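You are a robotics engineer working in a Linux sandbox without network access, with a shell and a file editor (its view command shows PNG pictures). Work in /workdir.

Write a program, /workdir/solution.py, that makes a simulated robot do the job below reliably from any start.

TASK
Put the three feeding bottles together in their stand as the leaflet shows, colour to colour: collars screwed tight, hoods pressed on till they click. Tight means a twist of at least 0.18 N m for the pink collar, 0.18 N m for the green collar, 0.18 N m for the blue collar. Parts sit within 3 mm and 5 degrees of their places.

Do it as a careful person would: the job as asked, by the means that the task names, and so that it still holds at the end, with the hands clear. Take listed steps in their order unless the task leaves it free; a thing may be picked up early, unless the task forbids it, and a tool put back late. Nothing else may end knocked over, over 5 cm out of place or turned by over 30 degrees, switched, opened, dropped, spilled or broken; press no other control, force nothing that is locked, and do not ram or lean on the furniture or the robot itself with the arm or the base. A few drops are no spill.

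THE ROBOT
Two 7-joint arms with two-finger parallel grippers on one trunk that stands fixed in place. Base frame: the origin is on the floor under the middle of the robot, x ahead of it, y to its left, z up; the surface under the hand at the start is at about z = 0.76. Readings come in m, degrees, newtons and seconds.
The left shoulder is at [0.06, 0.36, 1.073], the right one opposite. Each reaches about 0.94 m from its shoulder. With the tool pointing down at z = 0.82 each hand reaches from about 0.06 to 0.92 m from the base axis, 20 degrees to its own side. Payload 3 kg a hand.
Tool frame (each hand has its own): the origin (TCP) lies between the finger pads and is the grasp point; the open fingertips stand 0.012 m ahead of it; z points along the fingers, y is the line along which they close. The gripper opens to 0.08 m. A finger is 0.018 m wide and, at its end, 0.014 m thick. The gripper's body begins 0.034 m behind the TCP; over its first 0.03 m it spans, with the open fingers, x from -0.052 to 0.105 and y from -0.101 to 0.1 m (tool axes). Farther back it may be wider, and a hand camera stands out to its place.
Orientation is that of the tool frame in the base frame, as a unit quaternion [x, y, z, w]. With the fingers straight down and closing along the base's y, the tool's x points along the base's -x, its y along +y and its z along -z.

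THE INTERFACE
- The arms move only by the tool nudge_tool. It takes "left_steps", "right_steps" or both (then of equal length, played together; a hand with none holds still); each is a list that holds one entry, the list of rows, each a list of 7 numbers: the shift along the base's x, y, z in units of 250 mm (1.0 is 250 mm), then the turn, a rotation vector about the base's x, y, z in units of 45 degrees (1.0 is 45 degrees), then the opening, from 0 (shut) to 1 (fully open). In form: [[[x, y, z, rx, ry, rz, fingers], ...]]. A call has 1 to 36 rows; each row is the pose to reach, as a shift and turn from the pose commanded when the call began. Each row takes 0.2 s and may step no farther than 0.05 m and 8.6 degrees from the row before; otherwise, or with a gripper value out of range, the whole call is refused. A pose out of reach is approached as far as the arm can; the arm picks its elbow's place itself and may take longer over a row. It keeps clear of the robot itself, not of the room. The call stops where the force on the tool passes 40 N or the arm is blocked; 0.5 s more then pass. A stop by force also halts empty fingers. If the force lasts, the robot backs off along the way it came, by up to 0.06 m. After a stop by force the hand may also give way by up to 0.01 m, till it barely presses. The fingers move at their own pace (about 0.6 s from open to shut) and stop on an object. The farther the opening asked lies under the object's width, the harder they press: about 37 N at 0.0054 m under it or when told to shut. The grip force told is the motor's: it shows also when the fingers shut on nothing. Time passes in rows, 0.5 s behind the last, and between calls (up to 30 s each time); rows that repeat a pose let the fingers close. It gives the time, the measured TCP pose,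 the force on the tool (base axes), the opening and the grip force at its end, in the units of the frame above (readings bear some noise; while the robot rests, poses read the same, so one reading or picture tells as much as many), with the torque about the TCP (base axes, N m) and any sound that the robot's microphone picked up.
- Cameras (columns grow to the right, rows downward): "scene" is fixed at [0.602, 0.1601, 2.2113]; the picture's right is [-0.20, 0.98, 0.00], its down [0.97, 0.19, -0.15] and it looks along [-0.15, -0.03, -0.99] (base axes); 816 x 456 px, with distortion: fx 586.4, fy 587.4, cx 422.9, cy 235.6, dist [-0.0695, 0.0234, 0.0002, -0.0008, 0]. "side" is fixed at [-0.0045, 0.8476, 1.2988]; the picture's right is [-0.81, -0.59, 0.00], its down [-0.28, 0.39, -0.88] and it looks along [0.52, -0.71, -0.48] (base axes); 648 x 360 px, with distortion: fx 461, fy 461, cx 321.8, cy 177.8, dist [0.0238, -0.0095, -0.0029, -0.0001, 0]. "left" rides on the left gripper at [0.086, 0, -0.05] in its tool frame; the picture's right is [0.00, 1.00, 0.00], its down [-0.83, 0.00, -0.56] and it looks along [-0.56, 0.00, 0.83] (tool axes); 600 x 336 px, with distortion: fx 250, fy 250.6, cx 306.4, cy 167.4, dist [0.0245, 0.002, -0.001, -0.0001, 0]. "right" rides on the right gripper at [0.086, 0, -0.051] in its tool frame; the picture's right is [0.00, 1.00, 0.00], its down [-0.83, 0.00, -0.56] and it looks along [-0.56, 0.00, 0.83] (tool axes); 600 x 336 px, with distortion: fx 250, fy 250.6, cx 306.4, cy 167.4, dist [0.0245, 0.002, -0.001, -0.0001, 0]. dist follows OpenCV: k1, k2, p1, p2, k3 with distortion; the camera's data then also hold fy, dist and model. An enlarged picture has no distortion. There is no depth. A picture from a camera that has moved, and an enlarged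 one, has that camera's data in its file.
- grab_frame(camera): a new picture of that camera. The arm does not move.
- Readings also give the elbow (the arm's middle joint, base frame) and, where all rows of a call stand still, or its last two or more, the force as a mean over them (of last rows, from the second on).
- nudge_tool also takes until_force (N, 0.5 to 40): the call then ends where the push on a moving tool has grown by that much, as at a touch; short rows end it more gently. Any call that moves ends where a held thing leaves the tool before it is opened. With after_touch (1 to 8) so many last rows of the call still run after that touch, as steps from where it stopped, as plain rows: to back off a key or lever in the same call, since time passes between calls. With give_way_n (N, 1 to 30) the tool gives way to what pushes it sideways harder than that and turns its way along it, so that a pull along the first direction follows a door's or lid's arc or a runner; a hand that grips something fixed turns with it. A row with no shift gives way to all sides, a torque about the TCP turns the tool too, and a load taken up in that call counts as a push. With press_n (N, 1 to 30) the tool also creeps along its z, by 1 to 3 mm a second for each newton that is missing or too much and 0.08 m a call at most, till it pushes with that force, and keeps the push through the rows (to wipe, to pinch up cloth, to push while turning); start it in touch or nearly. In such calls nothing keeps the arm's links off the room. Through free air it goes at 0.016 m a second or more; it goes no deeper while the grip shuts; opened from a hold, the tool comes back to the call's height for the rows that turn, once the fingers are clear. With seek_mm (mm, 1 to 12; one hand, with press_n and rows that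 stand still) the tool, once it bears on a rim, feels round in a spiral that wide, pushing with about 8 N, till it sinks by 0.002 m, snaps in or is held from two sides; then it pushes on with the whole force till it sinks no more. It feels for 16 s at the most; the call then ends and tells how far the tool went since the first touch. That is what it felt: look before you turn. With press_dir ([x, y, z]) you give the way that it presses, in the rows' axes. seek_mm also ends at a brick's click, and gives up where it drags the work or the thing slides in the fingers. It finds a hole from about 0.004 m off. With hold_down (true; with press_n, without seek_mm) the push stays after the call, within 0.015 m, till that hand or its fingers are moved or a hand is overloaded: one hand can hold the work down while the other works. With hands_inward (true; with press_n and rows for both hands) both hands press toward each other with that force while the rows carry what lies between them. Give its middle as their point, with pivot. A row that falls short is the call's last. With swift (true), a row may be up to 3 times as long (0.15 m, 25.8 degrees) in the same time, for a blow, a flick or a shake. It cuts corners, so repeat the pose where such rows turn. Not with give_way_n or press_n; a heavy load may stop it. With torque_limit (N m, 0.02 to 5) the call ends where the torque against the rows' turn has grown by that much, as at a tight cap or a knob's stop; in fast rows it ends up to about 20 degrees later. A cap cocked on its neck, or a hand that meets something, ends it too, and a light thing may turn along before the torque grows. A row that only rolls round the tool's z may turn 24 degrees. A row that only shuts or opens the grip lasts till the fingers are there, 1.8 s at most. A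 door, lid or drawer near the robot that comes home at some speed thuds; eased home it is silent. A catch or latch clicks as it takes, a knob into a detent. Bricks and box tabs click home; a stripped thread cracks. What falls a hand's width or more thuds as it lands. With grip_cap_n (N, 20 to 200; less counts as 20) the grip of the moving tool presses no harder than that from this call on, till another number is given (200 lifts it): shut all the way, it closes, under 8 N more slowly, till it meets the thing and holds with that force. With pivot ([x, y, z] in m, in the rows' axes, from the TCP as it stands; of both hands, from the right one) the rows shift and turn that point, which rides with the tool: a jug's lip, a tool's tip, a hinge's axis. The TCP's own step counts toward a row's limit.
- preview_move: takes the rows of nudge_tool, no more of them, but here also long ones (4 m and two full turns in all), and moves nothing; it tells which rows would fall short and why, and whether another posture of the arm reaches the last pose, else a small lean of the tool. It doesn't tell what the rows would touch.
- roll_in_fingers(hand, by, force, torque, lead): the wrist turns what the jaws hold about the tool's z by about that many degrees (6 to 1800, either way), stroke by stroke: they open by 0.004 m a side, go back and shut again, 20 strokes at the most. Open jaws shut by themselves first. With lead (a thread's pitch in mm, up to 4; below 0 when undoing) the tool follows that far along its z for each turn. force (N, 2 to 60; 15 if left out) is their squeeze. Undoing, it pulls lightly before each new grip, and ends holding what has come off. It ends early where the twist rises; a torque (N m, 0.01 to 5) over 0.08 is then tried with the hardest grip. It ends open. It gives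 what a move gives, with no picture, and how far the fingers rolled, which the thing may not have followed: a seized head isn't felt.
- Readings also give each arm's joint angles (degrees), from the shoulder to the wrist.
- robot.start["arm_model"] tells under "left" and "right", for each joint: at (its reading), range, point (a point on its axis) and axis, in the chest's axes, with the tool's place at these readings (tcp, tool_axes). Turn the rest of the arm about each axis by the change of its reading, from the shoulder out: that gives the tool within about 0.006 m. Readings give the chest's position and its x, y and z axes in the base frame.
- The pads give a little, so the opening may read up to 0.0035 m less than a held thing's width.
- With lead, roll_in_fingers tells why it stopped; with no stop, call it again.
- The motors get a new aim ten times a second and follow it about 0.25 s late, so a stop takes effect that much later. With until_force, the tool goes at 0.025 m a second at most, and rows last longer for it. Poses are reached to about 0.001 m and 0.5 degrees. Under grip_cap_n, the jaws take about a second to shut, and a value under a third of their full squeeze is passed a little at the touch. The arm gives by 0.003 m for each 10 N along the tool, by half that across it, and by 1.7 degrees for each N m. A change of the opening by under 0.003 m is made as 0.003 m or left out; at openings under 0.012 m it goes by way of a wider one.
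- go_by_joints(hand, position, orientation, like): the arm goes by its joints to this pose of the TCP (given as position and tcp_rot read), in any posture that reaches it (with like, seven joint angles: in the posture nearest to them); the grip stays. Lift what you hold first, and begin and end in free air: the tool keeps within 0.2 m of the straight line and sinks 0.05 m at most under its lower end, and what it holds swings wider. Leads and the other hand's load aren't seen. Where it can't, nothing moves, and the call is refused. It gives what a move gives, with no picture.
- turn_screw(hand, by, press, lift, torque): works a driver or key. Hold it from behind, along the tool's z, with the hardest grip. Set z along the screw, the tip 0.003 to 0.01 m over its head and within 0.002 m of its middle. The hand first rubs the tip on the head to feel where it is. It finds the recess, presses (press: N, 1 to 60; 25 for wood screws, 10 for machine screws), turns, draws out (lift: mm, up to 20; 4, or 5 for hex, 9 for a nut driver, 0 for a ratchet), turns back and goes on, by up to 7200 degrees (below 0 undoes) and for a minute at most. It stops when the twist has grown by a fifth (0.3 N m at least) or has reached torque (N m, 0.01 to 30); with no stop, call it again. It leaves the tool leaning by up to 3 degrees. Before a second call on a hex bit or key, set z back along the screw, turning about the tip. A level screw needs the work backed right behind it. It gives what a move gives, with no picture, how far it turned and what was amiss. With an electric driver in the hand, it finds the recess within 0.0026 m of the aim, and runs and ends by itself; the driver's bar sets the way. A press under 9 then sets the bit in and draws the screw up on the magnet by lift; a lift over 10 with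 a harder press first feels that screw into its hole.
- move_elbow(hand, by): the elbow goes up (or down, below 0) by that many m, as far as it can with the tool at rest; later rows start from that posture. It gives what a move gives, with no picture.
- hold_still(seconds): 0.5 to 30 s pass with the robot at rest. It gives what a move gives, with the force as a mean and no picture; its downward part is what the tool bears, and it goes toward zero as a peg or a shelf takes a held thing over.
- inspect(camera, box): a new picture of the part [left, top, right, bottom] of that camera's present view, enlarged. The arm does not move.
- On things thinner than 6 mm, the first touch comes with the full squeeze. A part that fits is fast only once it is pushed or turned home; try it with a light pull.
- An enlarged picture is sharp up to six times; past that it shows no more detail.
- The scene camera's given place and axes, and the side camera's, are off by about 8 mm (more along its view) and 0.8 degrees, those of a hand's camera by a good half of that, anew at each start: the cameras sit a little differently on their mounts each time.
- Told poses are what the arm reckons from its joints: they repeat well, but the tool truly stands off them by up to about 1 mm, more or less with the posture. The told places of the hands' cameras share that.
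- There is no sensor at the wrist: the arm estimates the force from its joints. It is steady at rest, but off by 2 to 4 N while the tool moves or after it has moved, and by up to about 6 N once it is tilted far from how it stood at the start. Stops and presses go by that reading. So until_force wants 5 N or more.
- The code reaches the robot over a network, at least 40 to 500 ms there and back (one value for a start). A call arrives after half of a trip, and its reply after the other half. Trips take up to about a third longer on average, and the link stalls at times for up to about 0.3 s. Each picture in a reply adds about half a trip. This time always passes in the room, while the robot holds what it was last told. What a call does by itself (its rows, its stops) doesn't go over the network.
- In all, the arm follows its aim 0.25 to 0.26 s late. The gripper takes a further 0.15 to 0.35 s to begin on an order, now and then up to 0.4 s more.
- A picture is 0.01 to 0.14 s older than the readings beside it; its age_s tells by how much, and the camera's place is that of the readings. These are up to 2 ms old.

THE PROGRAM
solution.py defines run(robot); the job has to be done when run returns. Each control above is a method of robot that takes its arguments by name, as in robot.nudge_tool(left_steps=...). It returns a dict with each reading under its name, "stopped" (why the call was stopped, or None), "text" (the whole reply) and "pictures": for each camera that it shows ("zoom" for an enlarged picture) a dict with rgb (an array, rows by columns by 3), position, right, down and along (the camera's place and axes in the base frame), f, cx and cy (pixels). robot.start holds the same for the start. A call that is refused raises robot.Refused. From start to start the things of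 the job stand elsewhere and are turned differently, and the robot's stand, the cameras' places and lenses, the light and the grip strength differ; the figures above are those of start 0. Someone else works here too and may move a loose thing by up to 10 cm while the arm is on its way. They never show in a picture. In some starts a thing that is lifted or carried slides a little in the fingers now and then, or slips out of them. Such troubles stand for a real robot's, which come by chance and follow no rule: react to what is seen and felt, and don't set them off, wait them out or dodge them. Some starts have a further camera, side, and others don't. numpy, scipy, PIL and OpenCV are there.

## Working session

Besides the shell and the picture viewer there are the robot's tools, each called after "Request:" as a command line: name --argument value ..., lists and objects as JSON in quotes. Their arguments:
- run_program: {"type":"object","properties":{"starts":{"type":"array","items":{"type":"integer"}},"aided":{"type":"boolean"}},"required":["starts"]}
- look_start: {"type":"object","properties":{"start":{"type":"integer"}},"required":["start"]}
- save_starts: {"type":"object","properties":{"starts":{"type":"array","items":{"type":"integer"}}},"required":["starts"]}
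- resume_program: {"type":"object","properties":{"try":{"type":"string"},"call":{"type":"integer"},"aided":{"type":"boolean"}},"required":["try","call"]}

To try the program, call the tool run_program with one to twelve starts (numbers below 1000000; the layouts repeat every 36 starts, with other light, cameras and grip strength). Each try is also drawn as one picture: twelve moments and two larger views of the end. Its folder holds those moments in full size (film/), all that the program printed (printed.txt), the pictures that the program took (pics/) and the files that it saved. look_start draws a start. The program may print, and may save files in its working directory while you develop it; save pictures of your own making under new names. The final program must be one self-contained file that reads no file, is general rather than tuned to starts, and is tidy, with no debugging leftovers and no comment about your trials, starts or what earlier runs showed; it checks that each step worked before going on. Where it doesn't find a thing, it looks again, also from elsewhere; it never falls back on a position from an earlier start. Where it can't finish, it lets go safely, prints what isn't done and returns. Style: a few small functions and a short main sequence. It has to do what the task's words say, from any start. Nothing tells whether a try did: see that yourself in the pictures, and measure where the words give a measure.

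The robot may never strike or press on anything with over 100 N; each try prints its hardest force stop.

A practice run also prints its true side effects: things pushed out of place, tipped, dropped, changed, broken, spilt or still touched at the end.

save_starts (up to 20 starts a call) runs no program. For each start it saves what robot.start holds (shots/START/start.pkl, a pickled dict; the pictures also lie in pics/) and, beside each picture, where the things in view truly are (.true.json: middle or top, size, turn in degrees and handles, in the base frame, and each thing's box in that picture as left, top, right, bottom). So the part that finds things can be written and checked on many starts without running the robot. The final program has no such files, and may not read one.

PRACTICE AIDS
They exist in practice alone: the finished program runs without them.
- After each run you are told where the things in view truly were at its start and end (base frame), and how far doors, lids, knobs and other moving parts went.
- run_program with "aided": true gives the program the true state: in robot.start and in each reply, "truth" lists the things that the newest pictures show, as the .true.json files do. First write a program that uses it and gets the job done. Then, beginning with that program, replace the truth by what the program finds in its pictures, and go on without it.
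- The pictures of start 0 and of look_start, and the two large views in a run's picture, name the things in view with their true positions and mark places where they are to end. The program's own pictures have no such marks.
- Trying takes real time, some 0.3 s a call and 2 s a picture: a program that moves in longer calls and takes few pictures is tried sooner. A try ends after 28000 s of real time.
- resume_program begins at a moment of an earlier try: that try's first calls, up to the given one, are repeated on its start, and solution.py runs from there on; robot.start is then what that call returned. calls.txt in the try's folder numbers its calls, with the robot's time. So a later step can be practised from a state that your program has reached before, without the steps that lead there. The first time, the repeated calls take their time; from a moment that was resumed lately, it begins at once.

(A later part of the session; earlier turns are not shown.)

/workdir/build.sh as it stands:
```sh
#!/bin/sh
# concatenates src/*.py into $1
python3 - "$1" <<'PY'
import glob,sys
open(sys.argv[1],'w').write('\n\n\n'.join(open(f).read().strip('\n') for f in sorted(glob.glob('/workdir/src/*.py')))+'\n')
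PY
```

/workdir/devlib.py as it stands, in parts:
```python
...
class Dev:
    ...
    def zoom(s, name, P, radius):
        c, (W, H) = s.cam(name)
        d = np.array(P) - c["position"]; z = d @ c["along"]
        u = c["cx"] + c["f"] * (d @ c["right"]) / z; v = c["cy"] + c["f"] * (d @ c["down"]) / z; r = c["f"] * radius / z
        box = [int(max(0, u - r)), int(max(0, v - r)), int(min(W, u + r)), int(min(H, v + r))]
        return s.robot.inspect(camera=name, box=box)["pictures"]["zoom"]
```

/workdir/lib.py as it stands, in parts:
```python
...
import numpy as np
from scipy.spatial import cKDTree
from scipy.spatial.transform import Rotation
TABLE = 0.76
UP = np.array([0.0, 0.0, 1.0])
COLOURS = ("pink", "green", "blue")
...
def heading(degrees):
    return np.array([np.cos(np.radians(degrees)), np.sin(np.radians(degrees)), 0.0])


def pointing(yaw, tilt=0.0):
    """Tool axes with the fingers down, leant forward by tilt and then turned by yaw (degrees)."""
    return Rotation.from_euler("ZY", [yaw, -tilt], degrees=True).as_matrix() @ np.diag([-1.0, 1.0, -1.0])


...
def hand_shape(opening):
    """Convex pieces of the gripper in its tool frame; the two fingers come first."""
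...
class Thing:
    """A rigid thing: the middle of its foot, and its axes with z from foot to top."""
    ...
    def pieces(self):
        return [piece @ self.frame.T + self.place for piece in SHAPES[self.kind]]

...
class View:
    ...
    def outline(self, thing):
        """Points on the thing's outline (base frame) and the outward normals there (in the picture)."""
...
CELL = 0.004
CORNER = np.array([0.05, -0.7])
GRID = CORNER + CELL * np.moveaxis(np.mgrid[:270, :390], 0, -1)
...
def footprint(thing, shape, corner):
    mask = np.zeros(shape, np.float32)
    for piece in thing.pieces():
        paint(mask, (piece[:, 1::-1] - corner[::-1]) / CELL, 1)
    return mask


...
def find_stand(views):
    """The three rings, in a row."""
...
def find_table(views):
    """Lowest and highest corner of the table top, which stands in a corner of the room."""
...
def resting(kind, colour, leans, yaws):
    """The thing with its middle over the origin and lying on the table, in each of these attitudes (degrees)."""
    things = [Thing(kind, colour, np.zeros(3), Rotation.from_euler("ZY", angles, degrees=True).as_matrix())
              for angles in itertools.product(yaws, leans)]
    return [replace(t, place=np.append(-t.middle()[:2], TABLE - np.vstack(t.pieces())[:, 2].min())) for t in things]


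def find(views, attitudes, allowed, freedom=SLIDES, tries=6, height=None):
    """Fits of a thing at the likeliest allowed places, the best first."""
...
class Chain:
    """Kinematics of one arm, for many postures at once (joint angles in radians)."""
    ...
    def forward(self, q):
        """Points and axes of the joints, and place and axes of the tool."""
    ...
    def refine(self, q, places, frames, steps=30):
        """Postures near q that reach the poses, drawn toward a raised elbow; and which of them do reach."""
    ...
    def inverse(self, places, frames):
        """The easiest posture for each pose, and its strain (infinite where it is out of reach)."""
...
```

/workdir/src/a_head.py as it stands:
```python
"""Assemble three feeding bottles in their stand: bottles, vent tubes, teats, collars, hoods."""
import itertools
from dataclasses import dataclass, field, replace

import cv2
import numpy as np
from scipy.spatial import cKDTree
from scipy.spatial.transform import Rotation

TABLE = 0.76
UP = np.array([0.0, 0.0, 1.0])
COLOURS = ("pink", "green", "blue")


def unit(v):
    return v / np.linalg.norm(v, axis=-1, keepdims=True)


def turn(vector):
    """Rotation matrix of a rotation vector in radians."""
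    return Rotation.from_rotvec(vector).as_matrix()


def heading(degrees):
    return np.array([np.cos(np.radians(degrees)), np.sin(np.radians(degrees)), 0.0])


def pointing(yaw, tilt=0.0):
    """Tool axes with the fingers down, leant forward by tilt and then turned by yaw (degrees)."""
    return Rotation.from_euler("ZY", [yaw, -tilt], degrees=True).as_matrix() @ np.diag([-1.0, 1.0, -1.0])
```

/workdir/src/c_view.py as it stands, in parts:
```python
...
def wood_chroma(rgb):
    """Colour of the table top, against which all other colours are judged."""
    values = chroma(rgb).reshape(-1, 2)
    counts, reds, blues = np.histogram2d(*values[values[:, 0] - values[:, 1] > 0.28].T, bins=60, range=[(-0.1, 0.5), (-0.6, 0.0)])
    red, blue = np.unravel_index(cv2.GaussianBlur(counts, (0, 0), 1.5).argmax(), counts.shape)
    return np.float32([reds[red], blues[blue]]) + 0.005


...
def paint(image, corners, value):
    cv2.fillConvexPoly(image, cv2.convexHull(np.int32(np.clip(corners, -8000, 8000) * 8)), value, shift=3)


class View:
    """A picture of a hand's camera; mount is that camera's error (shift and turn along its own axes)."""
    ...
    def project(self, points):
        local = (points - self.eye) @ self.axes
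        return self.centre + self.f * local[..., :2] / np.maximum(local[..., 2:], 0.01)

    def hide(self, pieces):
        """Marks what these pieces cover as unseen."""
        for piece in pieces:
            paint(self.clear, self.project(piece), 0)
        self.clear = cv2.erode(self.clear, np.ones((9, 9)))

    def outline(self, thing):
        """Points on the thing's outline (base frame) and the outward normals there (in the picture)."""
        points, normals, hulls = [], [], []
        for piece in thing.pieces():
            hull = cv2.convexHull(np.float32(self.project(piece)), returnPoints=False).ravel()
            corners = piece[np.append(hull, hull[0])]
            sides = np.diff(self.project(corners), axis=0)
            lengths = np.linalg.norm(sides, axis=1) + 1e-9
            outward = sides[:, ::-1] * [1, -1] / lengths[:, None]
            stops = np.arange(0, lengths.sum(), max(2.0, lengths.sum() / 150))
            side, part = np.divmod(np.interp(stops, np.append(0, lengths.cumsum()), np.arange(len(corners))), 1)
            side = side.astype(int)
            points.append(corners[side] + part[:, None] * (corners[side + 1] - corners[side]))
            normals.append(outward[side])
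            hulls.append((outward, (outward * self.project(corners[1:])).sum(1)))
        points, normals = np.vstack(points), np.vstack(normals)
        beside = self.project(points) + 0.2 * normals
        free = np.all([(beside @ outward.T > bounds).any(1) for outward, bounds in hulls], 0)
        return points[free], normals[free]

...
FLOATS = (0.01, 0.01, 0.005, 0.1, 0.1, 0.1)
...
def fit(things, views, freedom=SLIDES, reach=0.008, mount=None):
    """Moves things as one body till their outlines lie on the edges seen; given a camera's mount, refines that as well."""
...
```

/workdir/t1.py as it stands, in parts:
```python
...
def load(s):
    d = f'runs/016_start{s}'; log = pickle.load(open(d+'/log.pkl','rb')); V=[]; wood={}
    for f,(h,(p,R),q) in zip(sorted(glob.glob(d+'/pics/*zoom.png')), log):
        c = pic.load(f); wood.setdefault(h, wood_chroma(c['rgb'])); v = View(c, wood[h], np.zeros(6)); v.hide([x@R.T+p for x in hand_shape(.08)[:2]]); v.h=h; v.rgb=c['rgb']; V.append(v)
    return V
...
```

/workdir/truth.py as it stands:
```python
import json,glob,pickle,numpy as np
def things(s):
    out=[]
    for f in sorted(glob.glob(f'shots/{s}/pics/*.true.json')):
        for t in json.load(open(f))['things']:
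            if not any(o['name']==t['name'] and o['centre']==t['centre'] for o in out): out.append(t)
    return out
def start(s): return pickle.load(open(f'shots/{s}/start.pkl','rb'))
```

```bash
cd /workdir
python3 - <<'EOF'
import re
p='src/c_view.py'; s=open(p).read()
s=s.replace("""            side, part = np.divmod(np.interp(stops, np.append(0, lengths.cumsum()), np.arange(len(corners))), 1)
""","""            side, part = np.divmod(np.interp(stops, np.append(0, lengths.cumsum()), np.arange(len(corners))) * 0.999999, 1)
""")
open(p,'w').write(s)
EOF
cat > src/f_arm.py <<'EOF'
class Trouble(Exception):
    """A step did not go as it should."""


class Arm:
    """One arm with its gripper and camera. load is the part that it holds, in the tool frame."""

    def __init__(self, robot, side, readings):
        self.robot, self.side, self.readings = robot, side, readings
        self.chain = Chain(robot.start["arm_model"][side], np.array(robot.start["chest position"]))
        self.inward = 1 if side == "right" else -1
        self.opening, self.load, self.wood, self.mount = 0.08, None, None, np.zeros(6)
        picture, (place, frame) = robot.start["pictures"][side], self.pose()
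        self.lens = View(picture, np.zeros(2), self.mount)
        self.lens.eye, self.lens.axes = (self.lens.eye - place) @ frame, frame.T @ self.lens.axes

    def read(self, name):
        return np.array(self.readings[f"{self.side}_{name}"], float)

    def pose(self):
        return self.read("position"), Rotation.from_quat(self.read("tcp_rot")).as_matrix()

    def posture(self):
        return np.radians(self.read("joint angles"))

    def held(self):
        """The load in the base frame."""
        return self.load.moved(*self.pose(), np.zeros(3))

    def hold(self, part):
        place, frame = self.pose()
        self.load = part.moved(-place, frame.T, place)

    def order(self, control, **arguments):
        try:
            reply = getattr(self.robot, control)(**arguments)
        except self.robot.Refused as refusal:
            raise Trouble(refusal) from refusal
        self.readings.update(reply)
        if reply["stopped"] and not {"until_force", "torque_limit", "seek_mm"} & set(arguments):
            raise Trouble(reply["stopped"])
        return reply

    def nudge(self, shift=(0, 0, 0), spin=(0, 0, 0), rows=1, **options):
        """Shifts (m) and turns (degrees) the tool in even rows, and lets it come to rest."""
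        whole = np.append(np.divide(shift, 0.25), np.divide(spin, 45))
        steps = [[*(whole * min(1, k / rows)).tolist(), self.opening / 0.08] for k in range(1, rows + 2)]
        return self.order("nudge_tool", **{f"{self.side}_steps": [steps]}, **options)

    def glide(self, place, frame=None, pace=0.03, **options):
        """Goes straight to a pose; pace is the length of a row."""
        now, axes = self.pose()
        spin = Rotation.from_matrix((axes if frame is None else frame) @ axes.T).as_rotvec(degrees=True)
        rows = max(np.linalg.norm(place - now) / pace, np.linalg.norm(spin) / 7, 1)
        return self.nudge(place - now, spin, min(35, int(np.ceil(rows))), **options)

    def jaws(self, opening, **options):
        self.opening = float(np.clip(opening, 0, 0.08))
        self.nudge(**options)

    def swing(self, place, frame, posture):
        self.order("go_by_joints", hand=self.side, position=place.tolist(), orientation=Rotation.from_matrix(frame).as_quat().tolist(),
                   like=np.degrees(posture).tolist())

    def look(self, *things):
        """A picture from the hand's camera, enlarged on the given things."""
        place, frame = self.pose()
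        low, high = np.zeros(2), np.array(self.lens.clear.shape[::-1])
        if things:
            pixels = self.lens.project((np.vstack([p for thing in things for p in thing.pieces()]) - place) @ frame)
            low, high = np.clip(pixels.min(0) - 24, 0, high - 48), np.clip(pixels.max(0) + 24, 48, high)
        picture = self.robot.inspect(camera=self.side, box=np.int32([*low, *high]).tolist())["pictures"]["zoom"]
        if self.wood is None:
            self.wood = wood_chroma(picture["rgb"])
        view = View(picture, self.wood, self.mount)
        if self.load is None:
            view.hide([finger @ frame.T + place for finger in hand_shape(self.read("gripper_width"))[:2]])
        return view
EOF
cat > src/g_room.py <<'EOF'
def skin(pieces):
    """Points about 7 mm apart on the surfaces of convex pieces."""
    points = []
    for piece in pieces:
        count = int(np.ptp(piece, axis=0).max() / 0.006) + 2
        mix = np.array([(i, j, count - i - j) for i in range(count + 1) for j in range(count + 1 - i)]) / count
        points.append((mix @ piece[ConvexHull(piece).simplices]).reshape(-1, 3))
    points = np.vstack(points)
    return points[np.unique(np.round(points / 0.007) @ [1, 1e3, 1e6], return_index=True)[1]]


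class Room:
    """How much free space there is round the things and the walls; all that lies under a thing counts as filled."""

    def __init__(self, things, table):
        tops = np.zeros(GRID.shape[:2])
        for piece in (piece for thing in things for piece in thing.pieces()):
            mask = np.zeros(tops.shape, np.uint8)
            paint(mask, (piece[:, 1::-1] - CORNER[::-1]) / CELL, 1)
            roofs = ConvexHull(piece).equations
            roofs = roofs[roofs[:, 2] > 0.2]
            heights = (-(GRID[mask > 0] @ roofs[:, :2].T + roofs[:, 3]) / roofs[:, 2]).min(1)
            tops[mask > 0] = np.maximum(tops[mask > 0], heights)
        if table:
            tops[(GRID[..., 0] > table[1][0]) | (GRID[..., 1] < table[0][1] - 0.11)] = 3
        self.free = np.array([cv2.distanceTransform(np.uint8(tops < TABLE + CELL * (layer + 0.5)), cv2.DIST_L2, 5) for layer in range(75)]) * CELL

    def gap(self, points, limit):
        """Distance from the points to the nearest obstacle, as far as limit."""
        cells = np.int32(np.round((points - np.append(CORNER, TABLE)) / CELL))
        rows, columns = np.moveaxis(np.clip(cells[..., :2], 0, np.array(GRID.shape[:2]) - 1), -1, 0)
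        gaps = np.minimum(limit, 3 * (points[..., 2] - TABLE - 0.002))
        for down in range(int(limit / CELL)):
            layers = np.clip(cells[..., 2] - down, 0, len(self.free) - 1)
            gaps = np.minimum(gaps, np.hypot(self.free[layers, rows, columns], down * CELL))
        return gaps

    def margin(self, arm, postures, opening, load=None):
        """For each posture the least gap that the hand, its load and the links leave."""
        joints, axes, places, frames = arm.chain.forward(postures)
        hand = skin(hand_shape(opening) + (load.pieces() if load else []))
        elbow, wrist, across = joints[:, 3], joints[:, 5], 0.065 * arm.inward * axes[:, 5]
        links = [elbow + 0.07 * axes[:, 3], elbow - 0.07 * axes[:, 3], (elbow + wrist) / 2, (elbow + 2 * wrist) / 3 + across, wrist + across,
                 wrist, places - 0.19 * frames[:, :, 2], places - 0.25 * frames[:, :, 2]]
        return np.minimum(self.gap(hand @ frames.transpose(0, 2, 1) + places[:, None], 0.04).min(1),
                          self.gap(np.stack(links, 1), 0.1).min(1) - 0.06)


@dataclass
class Pose:
    """A pose of the tool with the posture that reaches it and what it costs in awkwardness and lack of room."""
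    place: np.ndarray
    frame: np.ndarray
    posture: np.ndarray
    cost: float = 0.0


def ranked(arm, room, places, frames, opening, costs=0.0):
    """Those of the poses that the arm reaches without touching anything, the best first."""
    postures, strains = arm.chain.inverse(np.array(places), np.array(frames))
    margins = room.margin(arm, postures, opening)
    costs = costs + strains + 4 * np.maximum(0, 1 - margins / 0.025) ** 2 + 0.02 * np.abs(postures - arm.posture()).sum(1)
    return [Pose(places[k], frames[k], postures[k], costs[k]) for k in np.argsort(costs) if costs[k] < np.inf and margins[k] > 0.005]


def raised(arm, pose, height, farthest=np.inf):
    """The pose lifted as near to a height as the arm reaches, and drawn back to x = farthest."""
    places = np.array([[min(pose.place[0], farthest), pose.place[1], z] for z in np.linspace(max(height, pose.place[2]), pose.place[2], 12)])
    postures, reached = arm.chain.refine(np.tile(pose.posture, (12, 1)), places, np.tile(pose.frame, (12, 1, 1)))
    return Pose(places[reached.argmax()], pose.frame, postures[reached.argmax()]) if reached.any() else pose


def travel(arm, room, goal):
    """Goes to a pose in free air, by a detour where the direct way is tight."""
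    start = Pose(*arm.pose(), arm.posture())
    halfway = (start.posture + goal.posture) / 2
    middle = Pose(*(value[0] for value in arm.chain.forward(halfway[None])[2:]), halfway)
    first, between, last = (raised(arm, pose, 1.2, 0.48) for pose in (start, middle, goal))
    ways = [[goal], [between, goal], [first, goal], [last, goal], [first, last, goal]]
    margins = []
    for way in ways:
        path = np.vstack([np.linspace(a.posture, b.posture, 24) for a, b in zip([start, *way], way)])
        margins.append(room.margin(arm, path, float(arm.read("gripper_width")), arm.load)[1:].min() - 0.003 * len(way))
        if margins[-1] > 0.025:
            break
    if max(margins) < -0.003:
        raise Trouble("there is no free way for the arm")
    for pose in ways[np.argmax(margins)]:
        arm.swing(pose.place, pose.frame, pose.posture)
EOF
cat > src/h_bench.py <<'EOF'
KINDS = ("bottle", "tube", "teat", "collar", "hood")
LOOKOUTS = {"left": [(0.38, 0.48), (0.52, 0.2)], "right": [(0.38, -0.27), (0.36, -0.02), (0.52, -0.2)]}


class Bench:
    """The arms and all that is known of the table. stacks holds, for each colour, the ring and the parts put on it."""

    def __init__(self, robot):
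        readings = dict(robot.start)
        self.arms = [Arm(robot, side, readings) for side in LOOKOUTS]
        self.table, self.fixtures, self.loose, self.stacks = None, [], [], {}

    def rings(self):
        return [stack[0] for stack in self.stacks.values()]

    def things(self):
        plate = [replace(ring, kind="stand", colour="white") for ring in self.rings()[1:2]]
        return self.fixtures + self.loose + plate + [thing for stack in self.stacks.values() for thing in stack]

    def room(self, *without):
        return Room([thing for thing in self.things() if thing not in without], self.table)

    def go(self, arm, goal):
        """Takes an arm to a pose in free air, once the other arm is out of the way."""
        for other in self.arms:
            if other is not arm and np.linalg.norm(other.pose()[0][:2] - LOOKOUTS[other.side][0]) > 0.01:
                travel(other, self.room(), self.lookout(other, LOOKOUTS[other.side][0]))
        travel(arm, self.room(), goal)

    def lookout(self, arm, spot):
        place, frame = np.append(spot, 1.17), pointing(0, -10)
        return Pose(place, frame, arm.chain.inverse(place[None], frame[None])[0][0])

    def overview(self):
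        """Pictures of the whole table, by arm."""
        views = {}
        for arm in self.arms:
            for spot in LOOKOUTS[arm.side][::-1]:
                self.go(arm, self.lookout(arm, spot))
                views.setdefault(arm, []).append(arm.look())
        return views

    def note_stand(self, rings):
        """Takes note of where the rings are; what stands in them has moved with them."""
        moved = {ring.colour: [ring] for ring in rings}
        for colour, (ring, *parts) in self.stacks.items():
            moved[colour] += [replace(part, place=part.place + moved[colour][0].place - ring.place) for part in parts]
        self.stacks = moved

    def note_furniture(self, views):
        self.note_stand(find_stand(views))
        self.table, self.fixtures = find_table(views), []
        for kind, yaws in (("leaflet", range(-30, 31, 3)), ("rack", range(0, 180, 6))):
            allowed = self.open_table() & (GRID[..., 0] < self.table[1][0] - 0.06)
            self.fixtures += find(views, resting(kind, "white", [0], yaws), allowed, height=TABLE + 0.01)[:1]

    def open_table(self):
        """Map of the table top where neither the stand nor the leaflet is."""
        taken = sum(footprint(thing, GRID.shape[:2], CORNER) for thing in self.things() if thing.kind in ("stand", "leaflet"))
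        return ((GRID > self.table[0]) & (GRID < self.table[1])).all(2) & (taken == 0)

    def calibrate(self, arm, views):
        """Finds how the arm's camera sits on its mount, from looks at the rings from two sides."""
        middle, close = self.rings()[1].place, []
        facing = np.degrees(np.arctan2(*(middle - arm.chain.points[0])[1::-1]))
        for side in (-1, 1):
            aims = np.array(list(itertools.product((60, 45, 30), (0.03, 0.07, 0.11))))
            places = [middle - back * heading(facing + side * yaw) + 0.22 * UP for yaw, back in aims]
            frames = [pointing(facing + side * yaw, -8) for yaw, _ in aims]
            for pose in ranked(arm, self.room(), places, frames, 0.08, aims @ [-0.03, 10])[:1]:
                self.go(arm, pose)
                close.append(arm.look(*self.rings()))
        rings = fit(self.rings(), views + close, reach=0.016, mount=arm.mount)
        self.note_stand(fit(rings, views + close, reach=0.004, mount=arm.mount))

    def note_parts(self, views):
        """Finds the parts that are neither in the stand nor in a hand."""
        kept = [part for stack in self.stacks.values() for part in stack] + [arm.load for arm in self.arms if arm.load]
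        wanted = [(kind, {"tube": "purple", "teat": "amber"}.get(kind, colour)) for kind in KINDS for colour in COLOURS]
        for part in kept:
            if part.kind != "ring":
                wanted.remove((part.kind, part.colour))
        allowed, found, self.loose = self.open_table(), [], []
        for kind, colour in dict.fromkeys(wanted):
            if kind == "tube":
                found += find(views, resting(kind, colour, [81], range(0, 360, 10)), allowed, FLOATS)
            else:
                found += find(views, resting(kind, colour, [0], [0]), allowed)
        for part in sorted(found, key=lambda part: -part.match):
            apart = all(np.linalg.norm(part.middle() - other.middle()) > 0.03 for other in self.loose if other.colour == part.colour)
            if (part.kind, part.colour) in wanted and part.match > 0.4 and apart:
                wanted.remove((part.kind, part.colour))
                self.loose.append(part)
        return wanted

    def survey(self):
        views = self.overview()
        self.note_furniture(sum(views.values(), []))
        for arm in self.arms[::-1]:
            if not arm.mount.any():
                self.calibrate(arm, views[arm])
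        self.note_furniture(sum(views.values(), []))
        return self.note_parts(sum(views.values(), []))
EOF
sed -i 's/from scipy.spatial import cKDTree/from scipy.spatial import ConvexHull/' src/a_head.py
cat > dev_survey.py <<'EOF'
import pickle, time
LOG = []
_look = Arm.look
def look(self, *things):
    v = _look(self, *things); LOG.append(dict(side=self.side, pose=self.pose(), q=self.posture(), width=float(self.read("gripper_width")), load=self.load and vars(self.load))); return v
Arm.look = look
def run(robot):
    t0 = time.time(); bench = Bench(robot)
    try:
        for arm in bench.arms:
            arm.glide(np.append(arm.pose()[0][:2], 1.17), pace=0.045)
        missing = bench.survey()
        if missing: print("missing", missing)
        print([(a.mount*1000).round(1).tolist() for a in bench.arms], round(time.time()-t0))
    finally:
        pickle.dump(dict(log=LOG, things=[vars(t) for t in bench.things()], table=bench.table, mounts=[a.mount for a in bench.arms]), open("log.pkl", "wb"))
EOF
./build.sh lib.py; cat lib.py dev_survey.py > solution.py; python3 -c "
from lib import *
import truth,time
class R: start=truth.start(0)
b=Bench(R); a=b.arms[0]; t=time.time(); r=b.room(); print(time.time()-t); g=b.lookout(a,(.38,.48)); print(np.degrees(g.posture)); print(r.margin(a,g.posture[None],.08),len(skin(hand_shape(.08))),time.time()-t)
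for a in b.arms:
  for s in LOOKOUTS[a.side]: print(np.degrees(b.lookout(a,s).posture).round())
"
```

```text
0.09167695045471191
[-1.86483691e+01 -3.32270113e+01  1.12079647e-06  1.34487097e+02
 -3.18326253e+00  8.82337991e+01 -1.82895380e+01]
[0.04] 2239 0.106903076171875
[-19. -33.   0. 134.  -3.  88. -18.]
[ 18.  -7.  -0. 111.   3.  86.  17.]
[ 14. -35.  -0. 136.   2.  89.  14.]
[ 46. -15.  -0. 119.   7.  83.  44.]
[ 18.  -7.  -0. 111.   3.  86.  17.]
```

Request:
run_program --starts '[1,15]' --aided true

```text
start 1: the program ran to its end; ended at 36 s after 22 calls; force stops 0; side effects: none; picture: runs/019_start1/film.png
truly, at the start (base frame, m): bottle stand middle [0.564, 0.182, 0.776], turned -103.0 degrees; pink feeding bottle middle [0.448, 0.146, 0.817], turned 1.0 degrees; vent tube middle [0.396, 0.527, 0.771], turned 127.0 degrees; teat middle [0.458, -0.12, 0.782], turned -98.0 degrees; green feeding bottle middle [0.688, 0.489, 0.817], turned 128.0 degrees; vent tube middle [0.513, 0.572, 0.775], turned 31.0 degrees; teat middle [0.361, 0.172, 0.782], turned 155.0 degrees; blue feeding bottle middle [0.591, 0.378, 0.817], turned -34.0 degrees; vent tube middle [0.405, 0.255, 0.771], turned 70.0 degrees; teat middle [0.39, 0.052, 0.782], turned 167.0 degrees; pink collar middle [0.546, -0.12, 0.769], turned -36.0 degrees; pink hood middle [0.387, -0.208, 0.785], turned -92.0 degrees; green collar middle [0.493, -0.023, 0.769], turned -45.0 degrees; green hood middle [0.687, -0.126, 0.785], turned -28.0 degrees; blue collar middle [0.568, -0.336, 0.769], turned 109.0 degrees; blue hood middle [0.523, -0.221, 0.785], turned 105.0 degrees
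truly, at the end (base frame, m): bottle stand middle [0.564, 0.182, 0.776], turned -103.0 degrees; pink feeding bottle middle [0.448, 0.146, 0.817], turned 1.0 degrees; vent tube middle [0.396, 0.527, 0.771], turned 127.0 degrees; teat middle [0.458, -0.12, 0.782], turned -98.0 degrees; green feeding bottle middle [0.688, 0.489, 0.817], turned 128.0 degrees; vent tube middle [0.513, 0.572, 0.775], turned 31.0 degrees; teat middle [0.361, 0.172, 0.782], turned 155.0 degrees; blue feeding bottle middle [0.591, 0.378, 0.817], turned -34.0 degrees; vent tube middle [0.405, 0.255, 0.771], turned 70.0 degrees; teat middle [0.39, 0.052, 0.782], turned 167.0 degrees; pink collar middle [0.546, -0.12, 0.769], turned -36.0 degrees; pink hood middle [0.387, -0.208, 0.785], turned -92.0 degrees; green collar middle [0.493, -0.023, 0.769], turned -45.0 degrees; green hood middle [0.687, -0.126, 0.785], turned -28.0 degrees; blue collar middle [0.568, -0.336, 0.769], turned 109.0 degrees; blue hood middle [0.523, -0.221, 0.785], turned 105.0 degrees
[[1.7, -2.4, -16.5, 2.6, 3.8, -10.4], [-0.3, -2.8, -1.6, -0.4, 4.4, 6.4]] 51

start 15: the program ran to its end; ended at 35 s after 22 calls; force stops 0; side effects: none; picture: runs/019_start15/film.png
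truly, at the start (base frame, m): bottle stand middle [0.396, 0.077, 0.776], turned 25.0 degrees; pink feeding bottle middle [0.482, 0.297, 0.817], turned -99.0 degrees; vent tube middle [0.286, 0.447, 0.775], turned -134.0 degrees; teat middle [0.303, -0.342, 0.782], turned 8.0 degrees; green feeding bottle middle [0.393, 0.278, 0.817], turned -77.0 degrees; vent tube middle [0.596, 0.496, 0.771], turned -69.0 degrees; teat middle [0.591, -0.26, 0.782], turned -174.0 degrees; blue feeding bottle middle [0.308, 0.269, 0.817], turned -147.0 degrees; vent tube middle [0.443, 0.449, 0.778], turned 36.0 degrees; teat middle [0.452, -0.069, 0.782], turned 97.0 degrees; pink collar middle [0.519, -0.196, 0.769], turned -88.0 degrees; pink hood middle [0.439, -0.282, 0.785], turned 96.0 degrees; green collar middle [0.305, -0.171, 0.769], turned -74.0 degrees; green hood middle [0.561, -0.382, 0.785], turned 124.0 degrees; blue collar middle [0.357, -0.081, 0.769], turned -124.0 degrees; blue hood middle [0.282, -0.256, 0.785], turned -21.0 degrees
truly, at the end (base frame, m): bottle stand middle [0.396, 0.077, 0.776], turned 25.0 degrees; pink feeding bottle middle [0.482, 0.297, 0.817], turned -99.0 degrees; vent tube middle [0.286, 0.447, 0.775], turned -134.0 degrees; teat middle [0.303, -0.342, 0.782], turned 8.0 degrees; green feeding bottle middle [0.393, 0.278, 0.817], turned -77.0 degrees; vent tube middle [0.596, 0.496, 0.771], turned -69.0 degrees; teat middle [0.591, -0.26, 0.782], turned -174.0 degrees; blue feeding bottle middle [0.308, 0.269, 0.817], turned -147.0 degrees; vent tube middle [0.443, 0.449, 0.778], turned 36.0 degrees; teat middle [0.452, -0.069, 0.782], turned 97.0 degrees; pink collar middle [0.519, -0.196, 0.769], turned -88.0 degrees; pink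 hood middle [0.439, -0.282, 0.785], turned 96.0 degrees; green collar middle [0.305, -0.171, 0.769], turned -74.0 degrees; green hood middle [0.561, -0.382, 0.785], turned 124.0 degrees; blue collar middle [0.357, -0.081, 0.769], turned -124.0 degrees; blue hood middle [0.282, -0.256, 0.785], turned -21.0 degrees
missing [('bottle', 'pink'), ('bottle', 'green'), ('bottle', 'blue')]
[[-1.2, -2.7, -0.3, 25.3, -2.7, 3.7], [11.6, 3.2, -9.7, 20.0, -10.4, -13.1]] 47
```

```bash
cd /workdir && cat > replay.py <<'EOF'
from lib import *
import pic, truth, pickle, glob, time, sys, os, re
from PIL import Image
def overlay(view, things, scale=1):
    im = cv2.resize(view.rgb, None, fx=scale, fy=scale, interpolation=cv2.INTER_CUBIC)
    for t in things:
        p, n = view.outline(t)
        for u in (view.project(p)+.5)*scale-.5:
            if 0<=u[0]<im.shape[1]-1 and 0<=u[1]<im.shape[0]-1: im[int(round(u[1])), int(round(u[0]))] = (255,0,0)
    return im
def load(d, mounts=None, upto=None):
    d = 'runs/'+d; L = pickle.load(open(d+'/log.pkl','rb')); V=[]; wood={}
    for f,e in zip(sorted(glob.glob(d+'/pics/*zoom.png'), key=lambda f:int(os.path.basename(f).split('_')[0])), L['log'][:upto]):
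        c = pic.load(f); h=e['side']; p,R=e['pose']; wood.setdefault(h, wood_chroma(c['rgb']))
        v = View(c, wood[h], np.zeros(6) if mounts is None else L['mounts'][h=='right'])
        if not e['load']: v.hide([x@R.T+p for x in hand_shape(e['width'])[:2]])
        v.h=h; v.rgb=c['rgb']; v.e=e; v.name=os.path.basename(f)[:-9]; V.append(v)
    return V, L
def sheet(ims, cols, out='v/a.png'):
    ims = list(ims); ims += [np.zeros_like(ims[0])]*(-len(ims)%cols)
    Image.fromarray(np.vstack([np.hstack(ims[k:k+cols]) for k in range(0,len(ims),cols)])).save(out)
EOF
python3 - <<'EOF'
from replay import *
ims=[]
for d in ('019_start1','019_start15'):
    V,L=load(d,1); T=[Thing(**t) for t in L['things']]
    print([ (v.h, round(v.f), v.rgb.shape) for v in V], [(t.place.round(4), round(t.match,2)) for t in T if t.kind=='ring'])
    ims += [cv2.resize(overlay(v,[t for t in T if t.kind=='ring']),(450,252)) for v in V[5:]]
sheet(ims,4)
EOF
```

```text
[('left', 250, (332, 600, 3)), ('left', 250, (332, 600, 3)), ('right', 250, (332, 600, 3)), ('right', 250, (332, 600, 3)), ('right', 250, (332, 600, 3)), ('right', 556, (332, 600, 3)), ('right', 352, (332, 600, 3)), ('left', 341, (332, 600, 3)), ('left', 364, (332, 600, 3))] [(array([0.5431, 0.099 , 0.76  ]), np.float64(0.88)), (array([0.5631, 0.1827, 0.76  ]), np.float64(0.88)), (array([0.5831, 0.2663, 0.76  ]), np.float64(0.88))]
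[('left', 250, (332, 600, 3)), ('left', 250, (332, 600, 3)), ('right', 250, (332, 600, 3)), ('right', 250, (332, 600, 3)), ('right', 250, (332, 600, 3)), ('right', 324, (332, 600, 3)), ('right', 494, (332, 600, 3)), ('left', 562, (332, 600, 3)), ('left', 370, (332, 600, 3))] [(array([0.2883, 0.2727, 0.76  ]), np.float64(0.24)), (array([0.3736, 0.283 , 0.76  ]), np.float64(0.24)), (array([0.459 , 0.2934, 0.76  ]), np.float64(0.24))]
```

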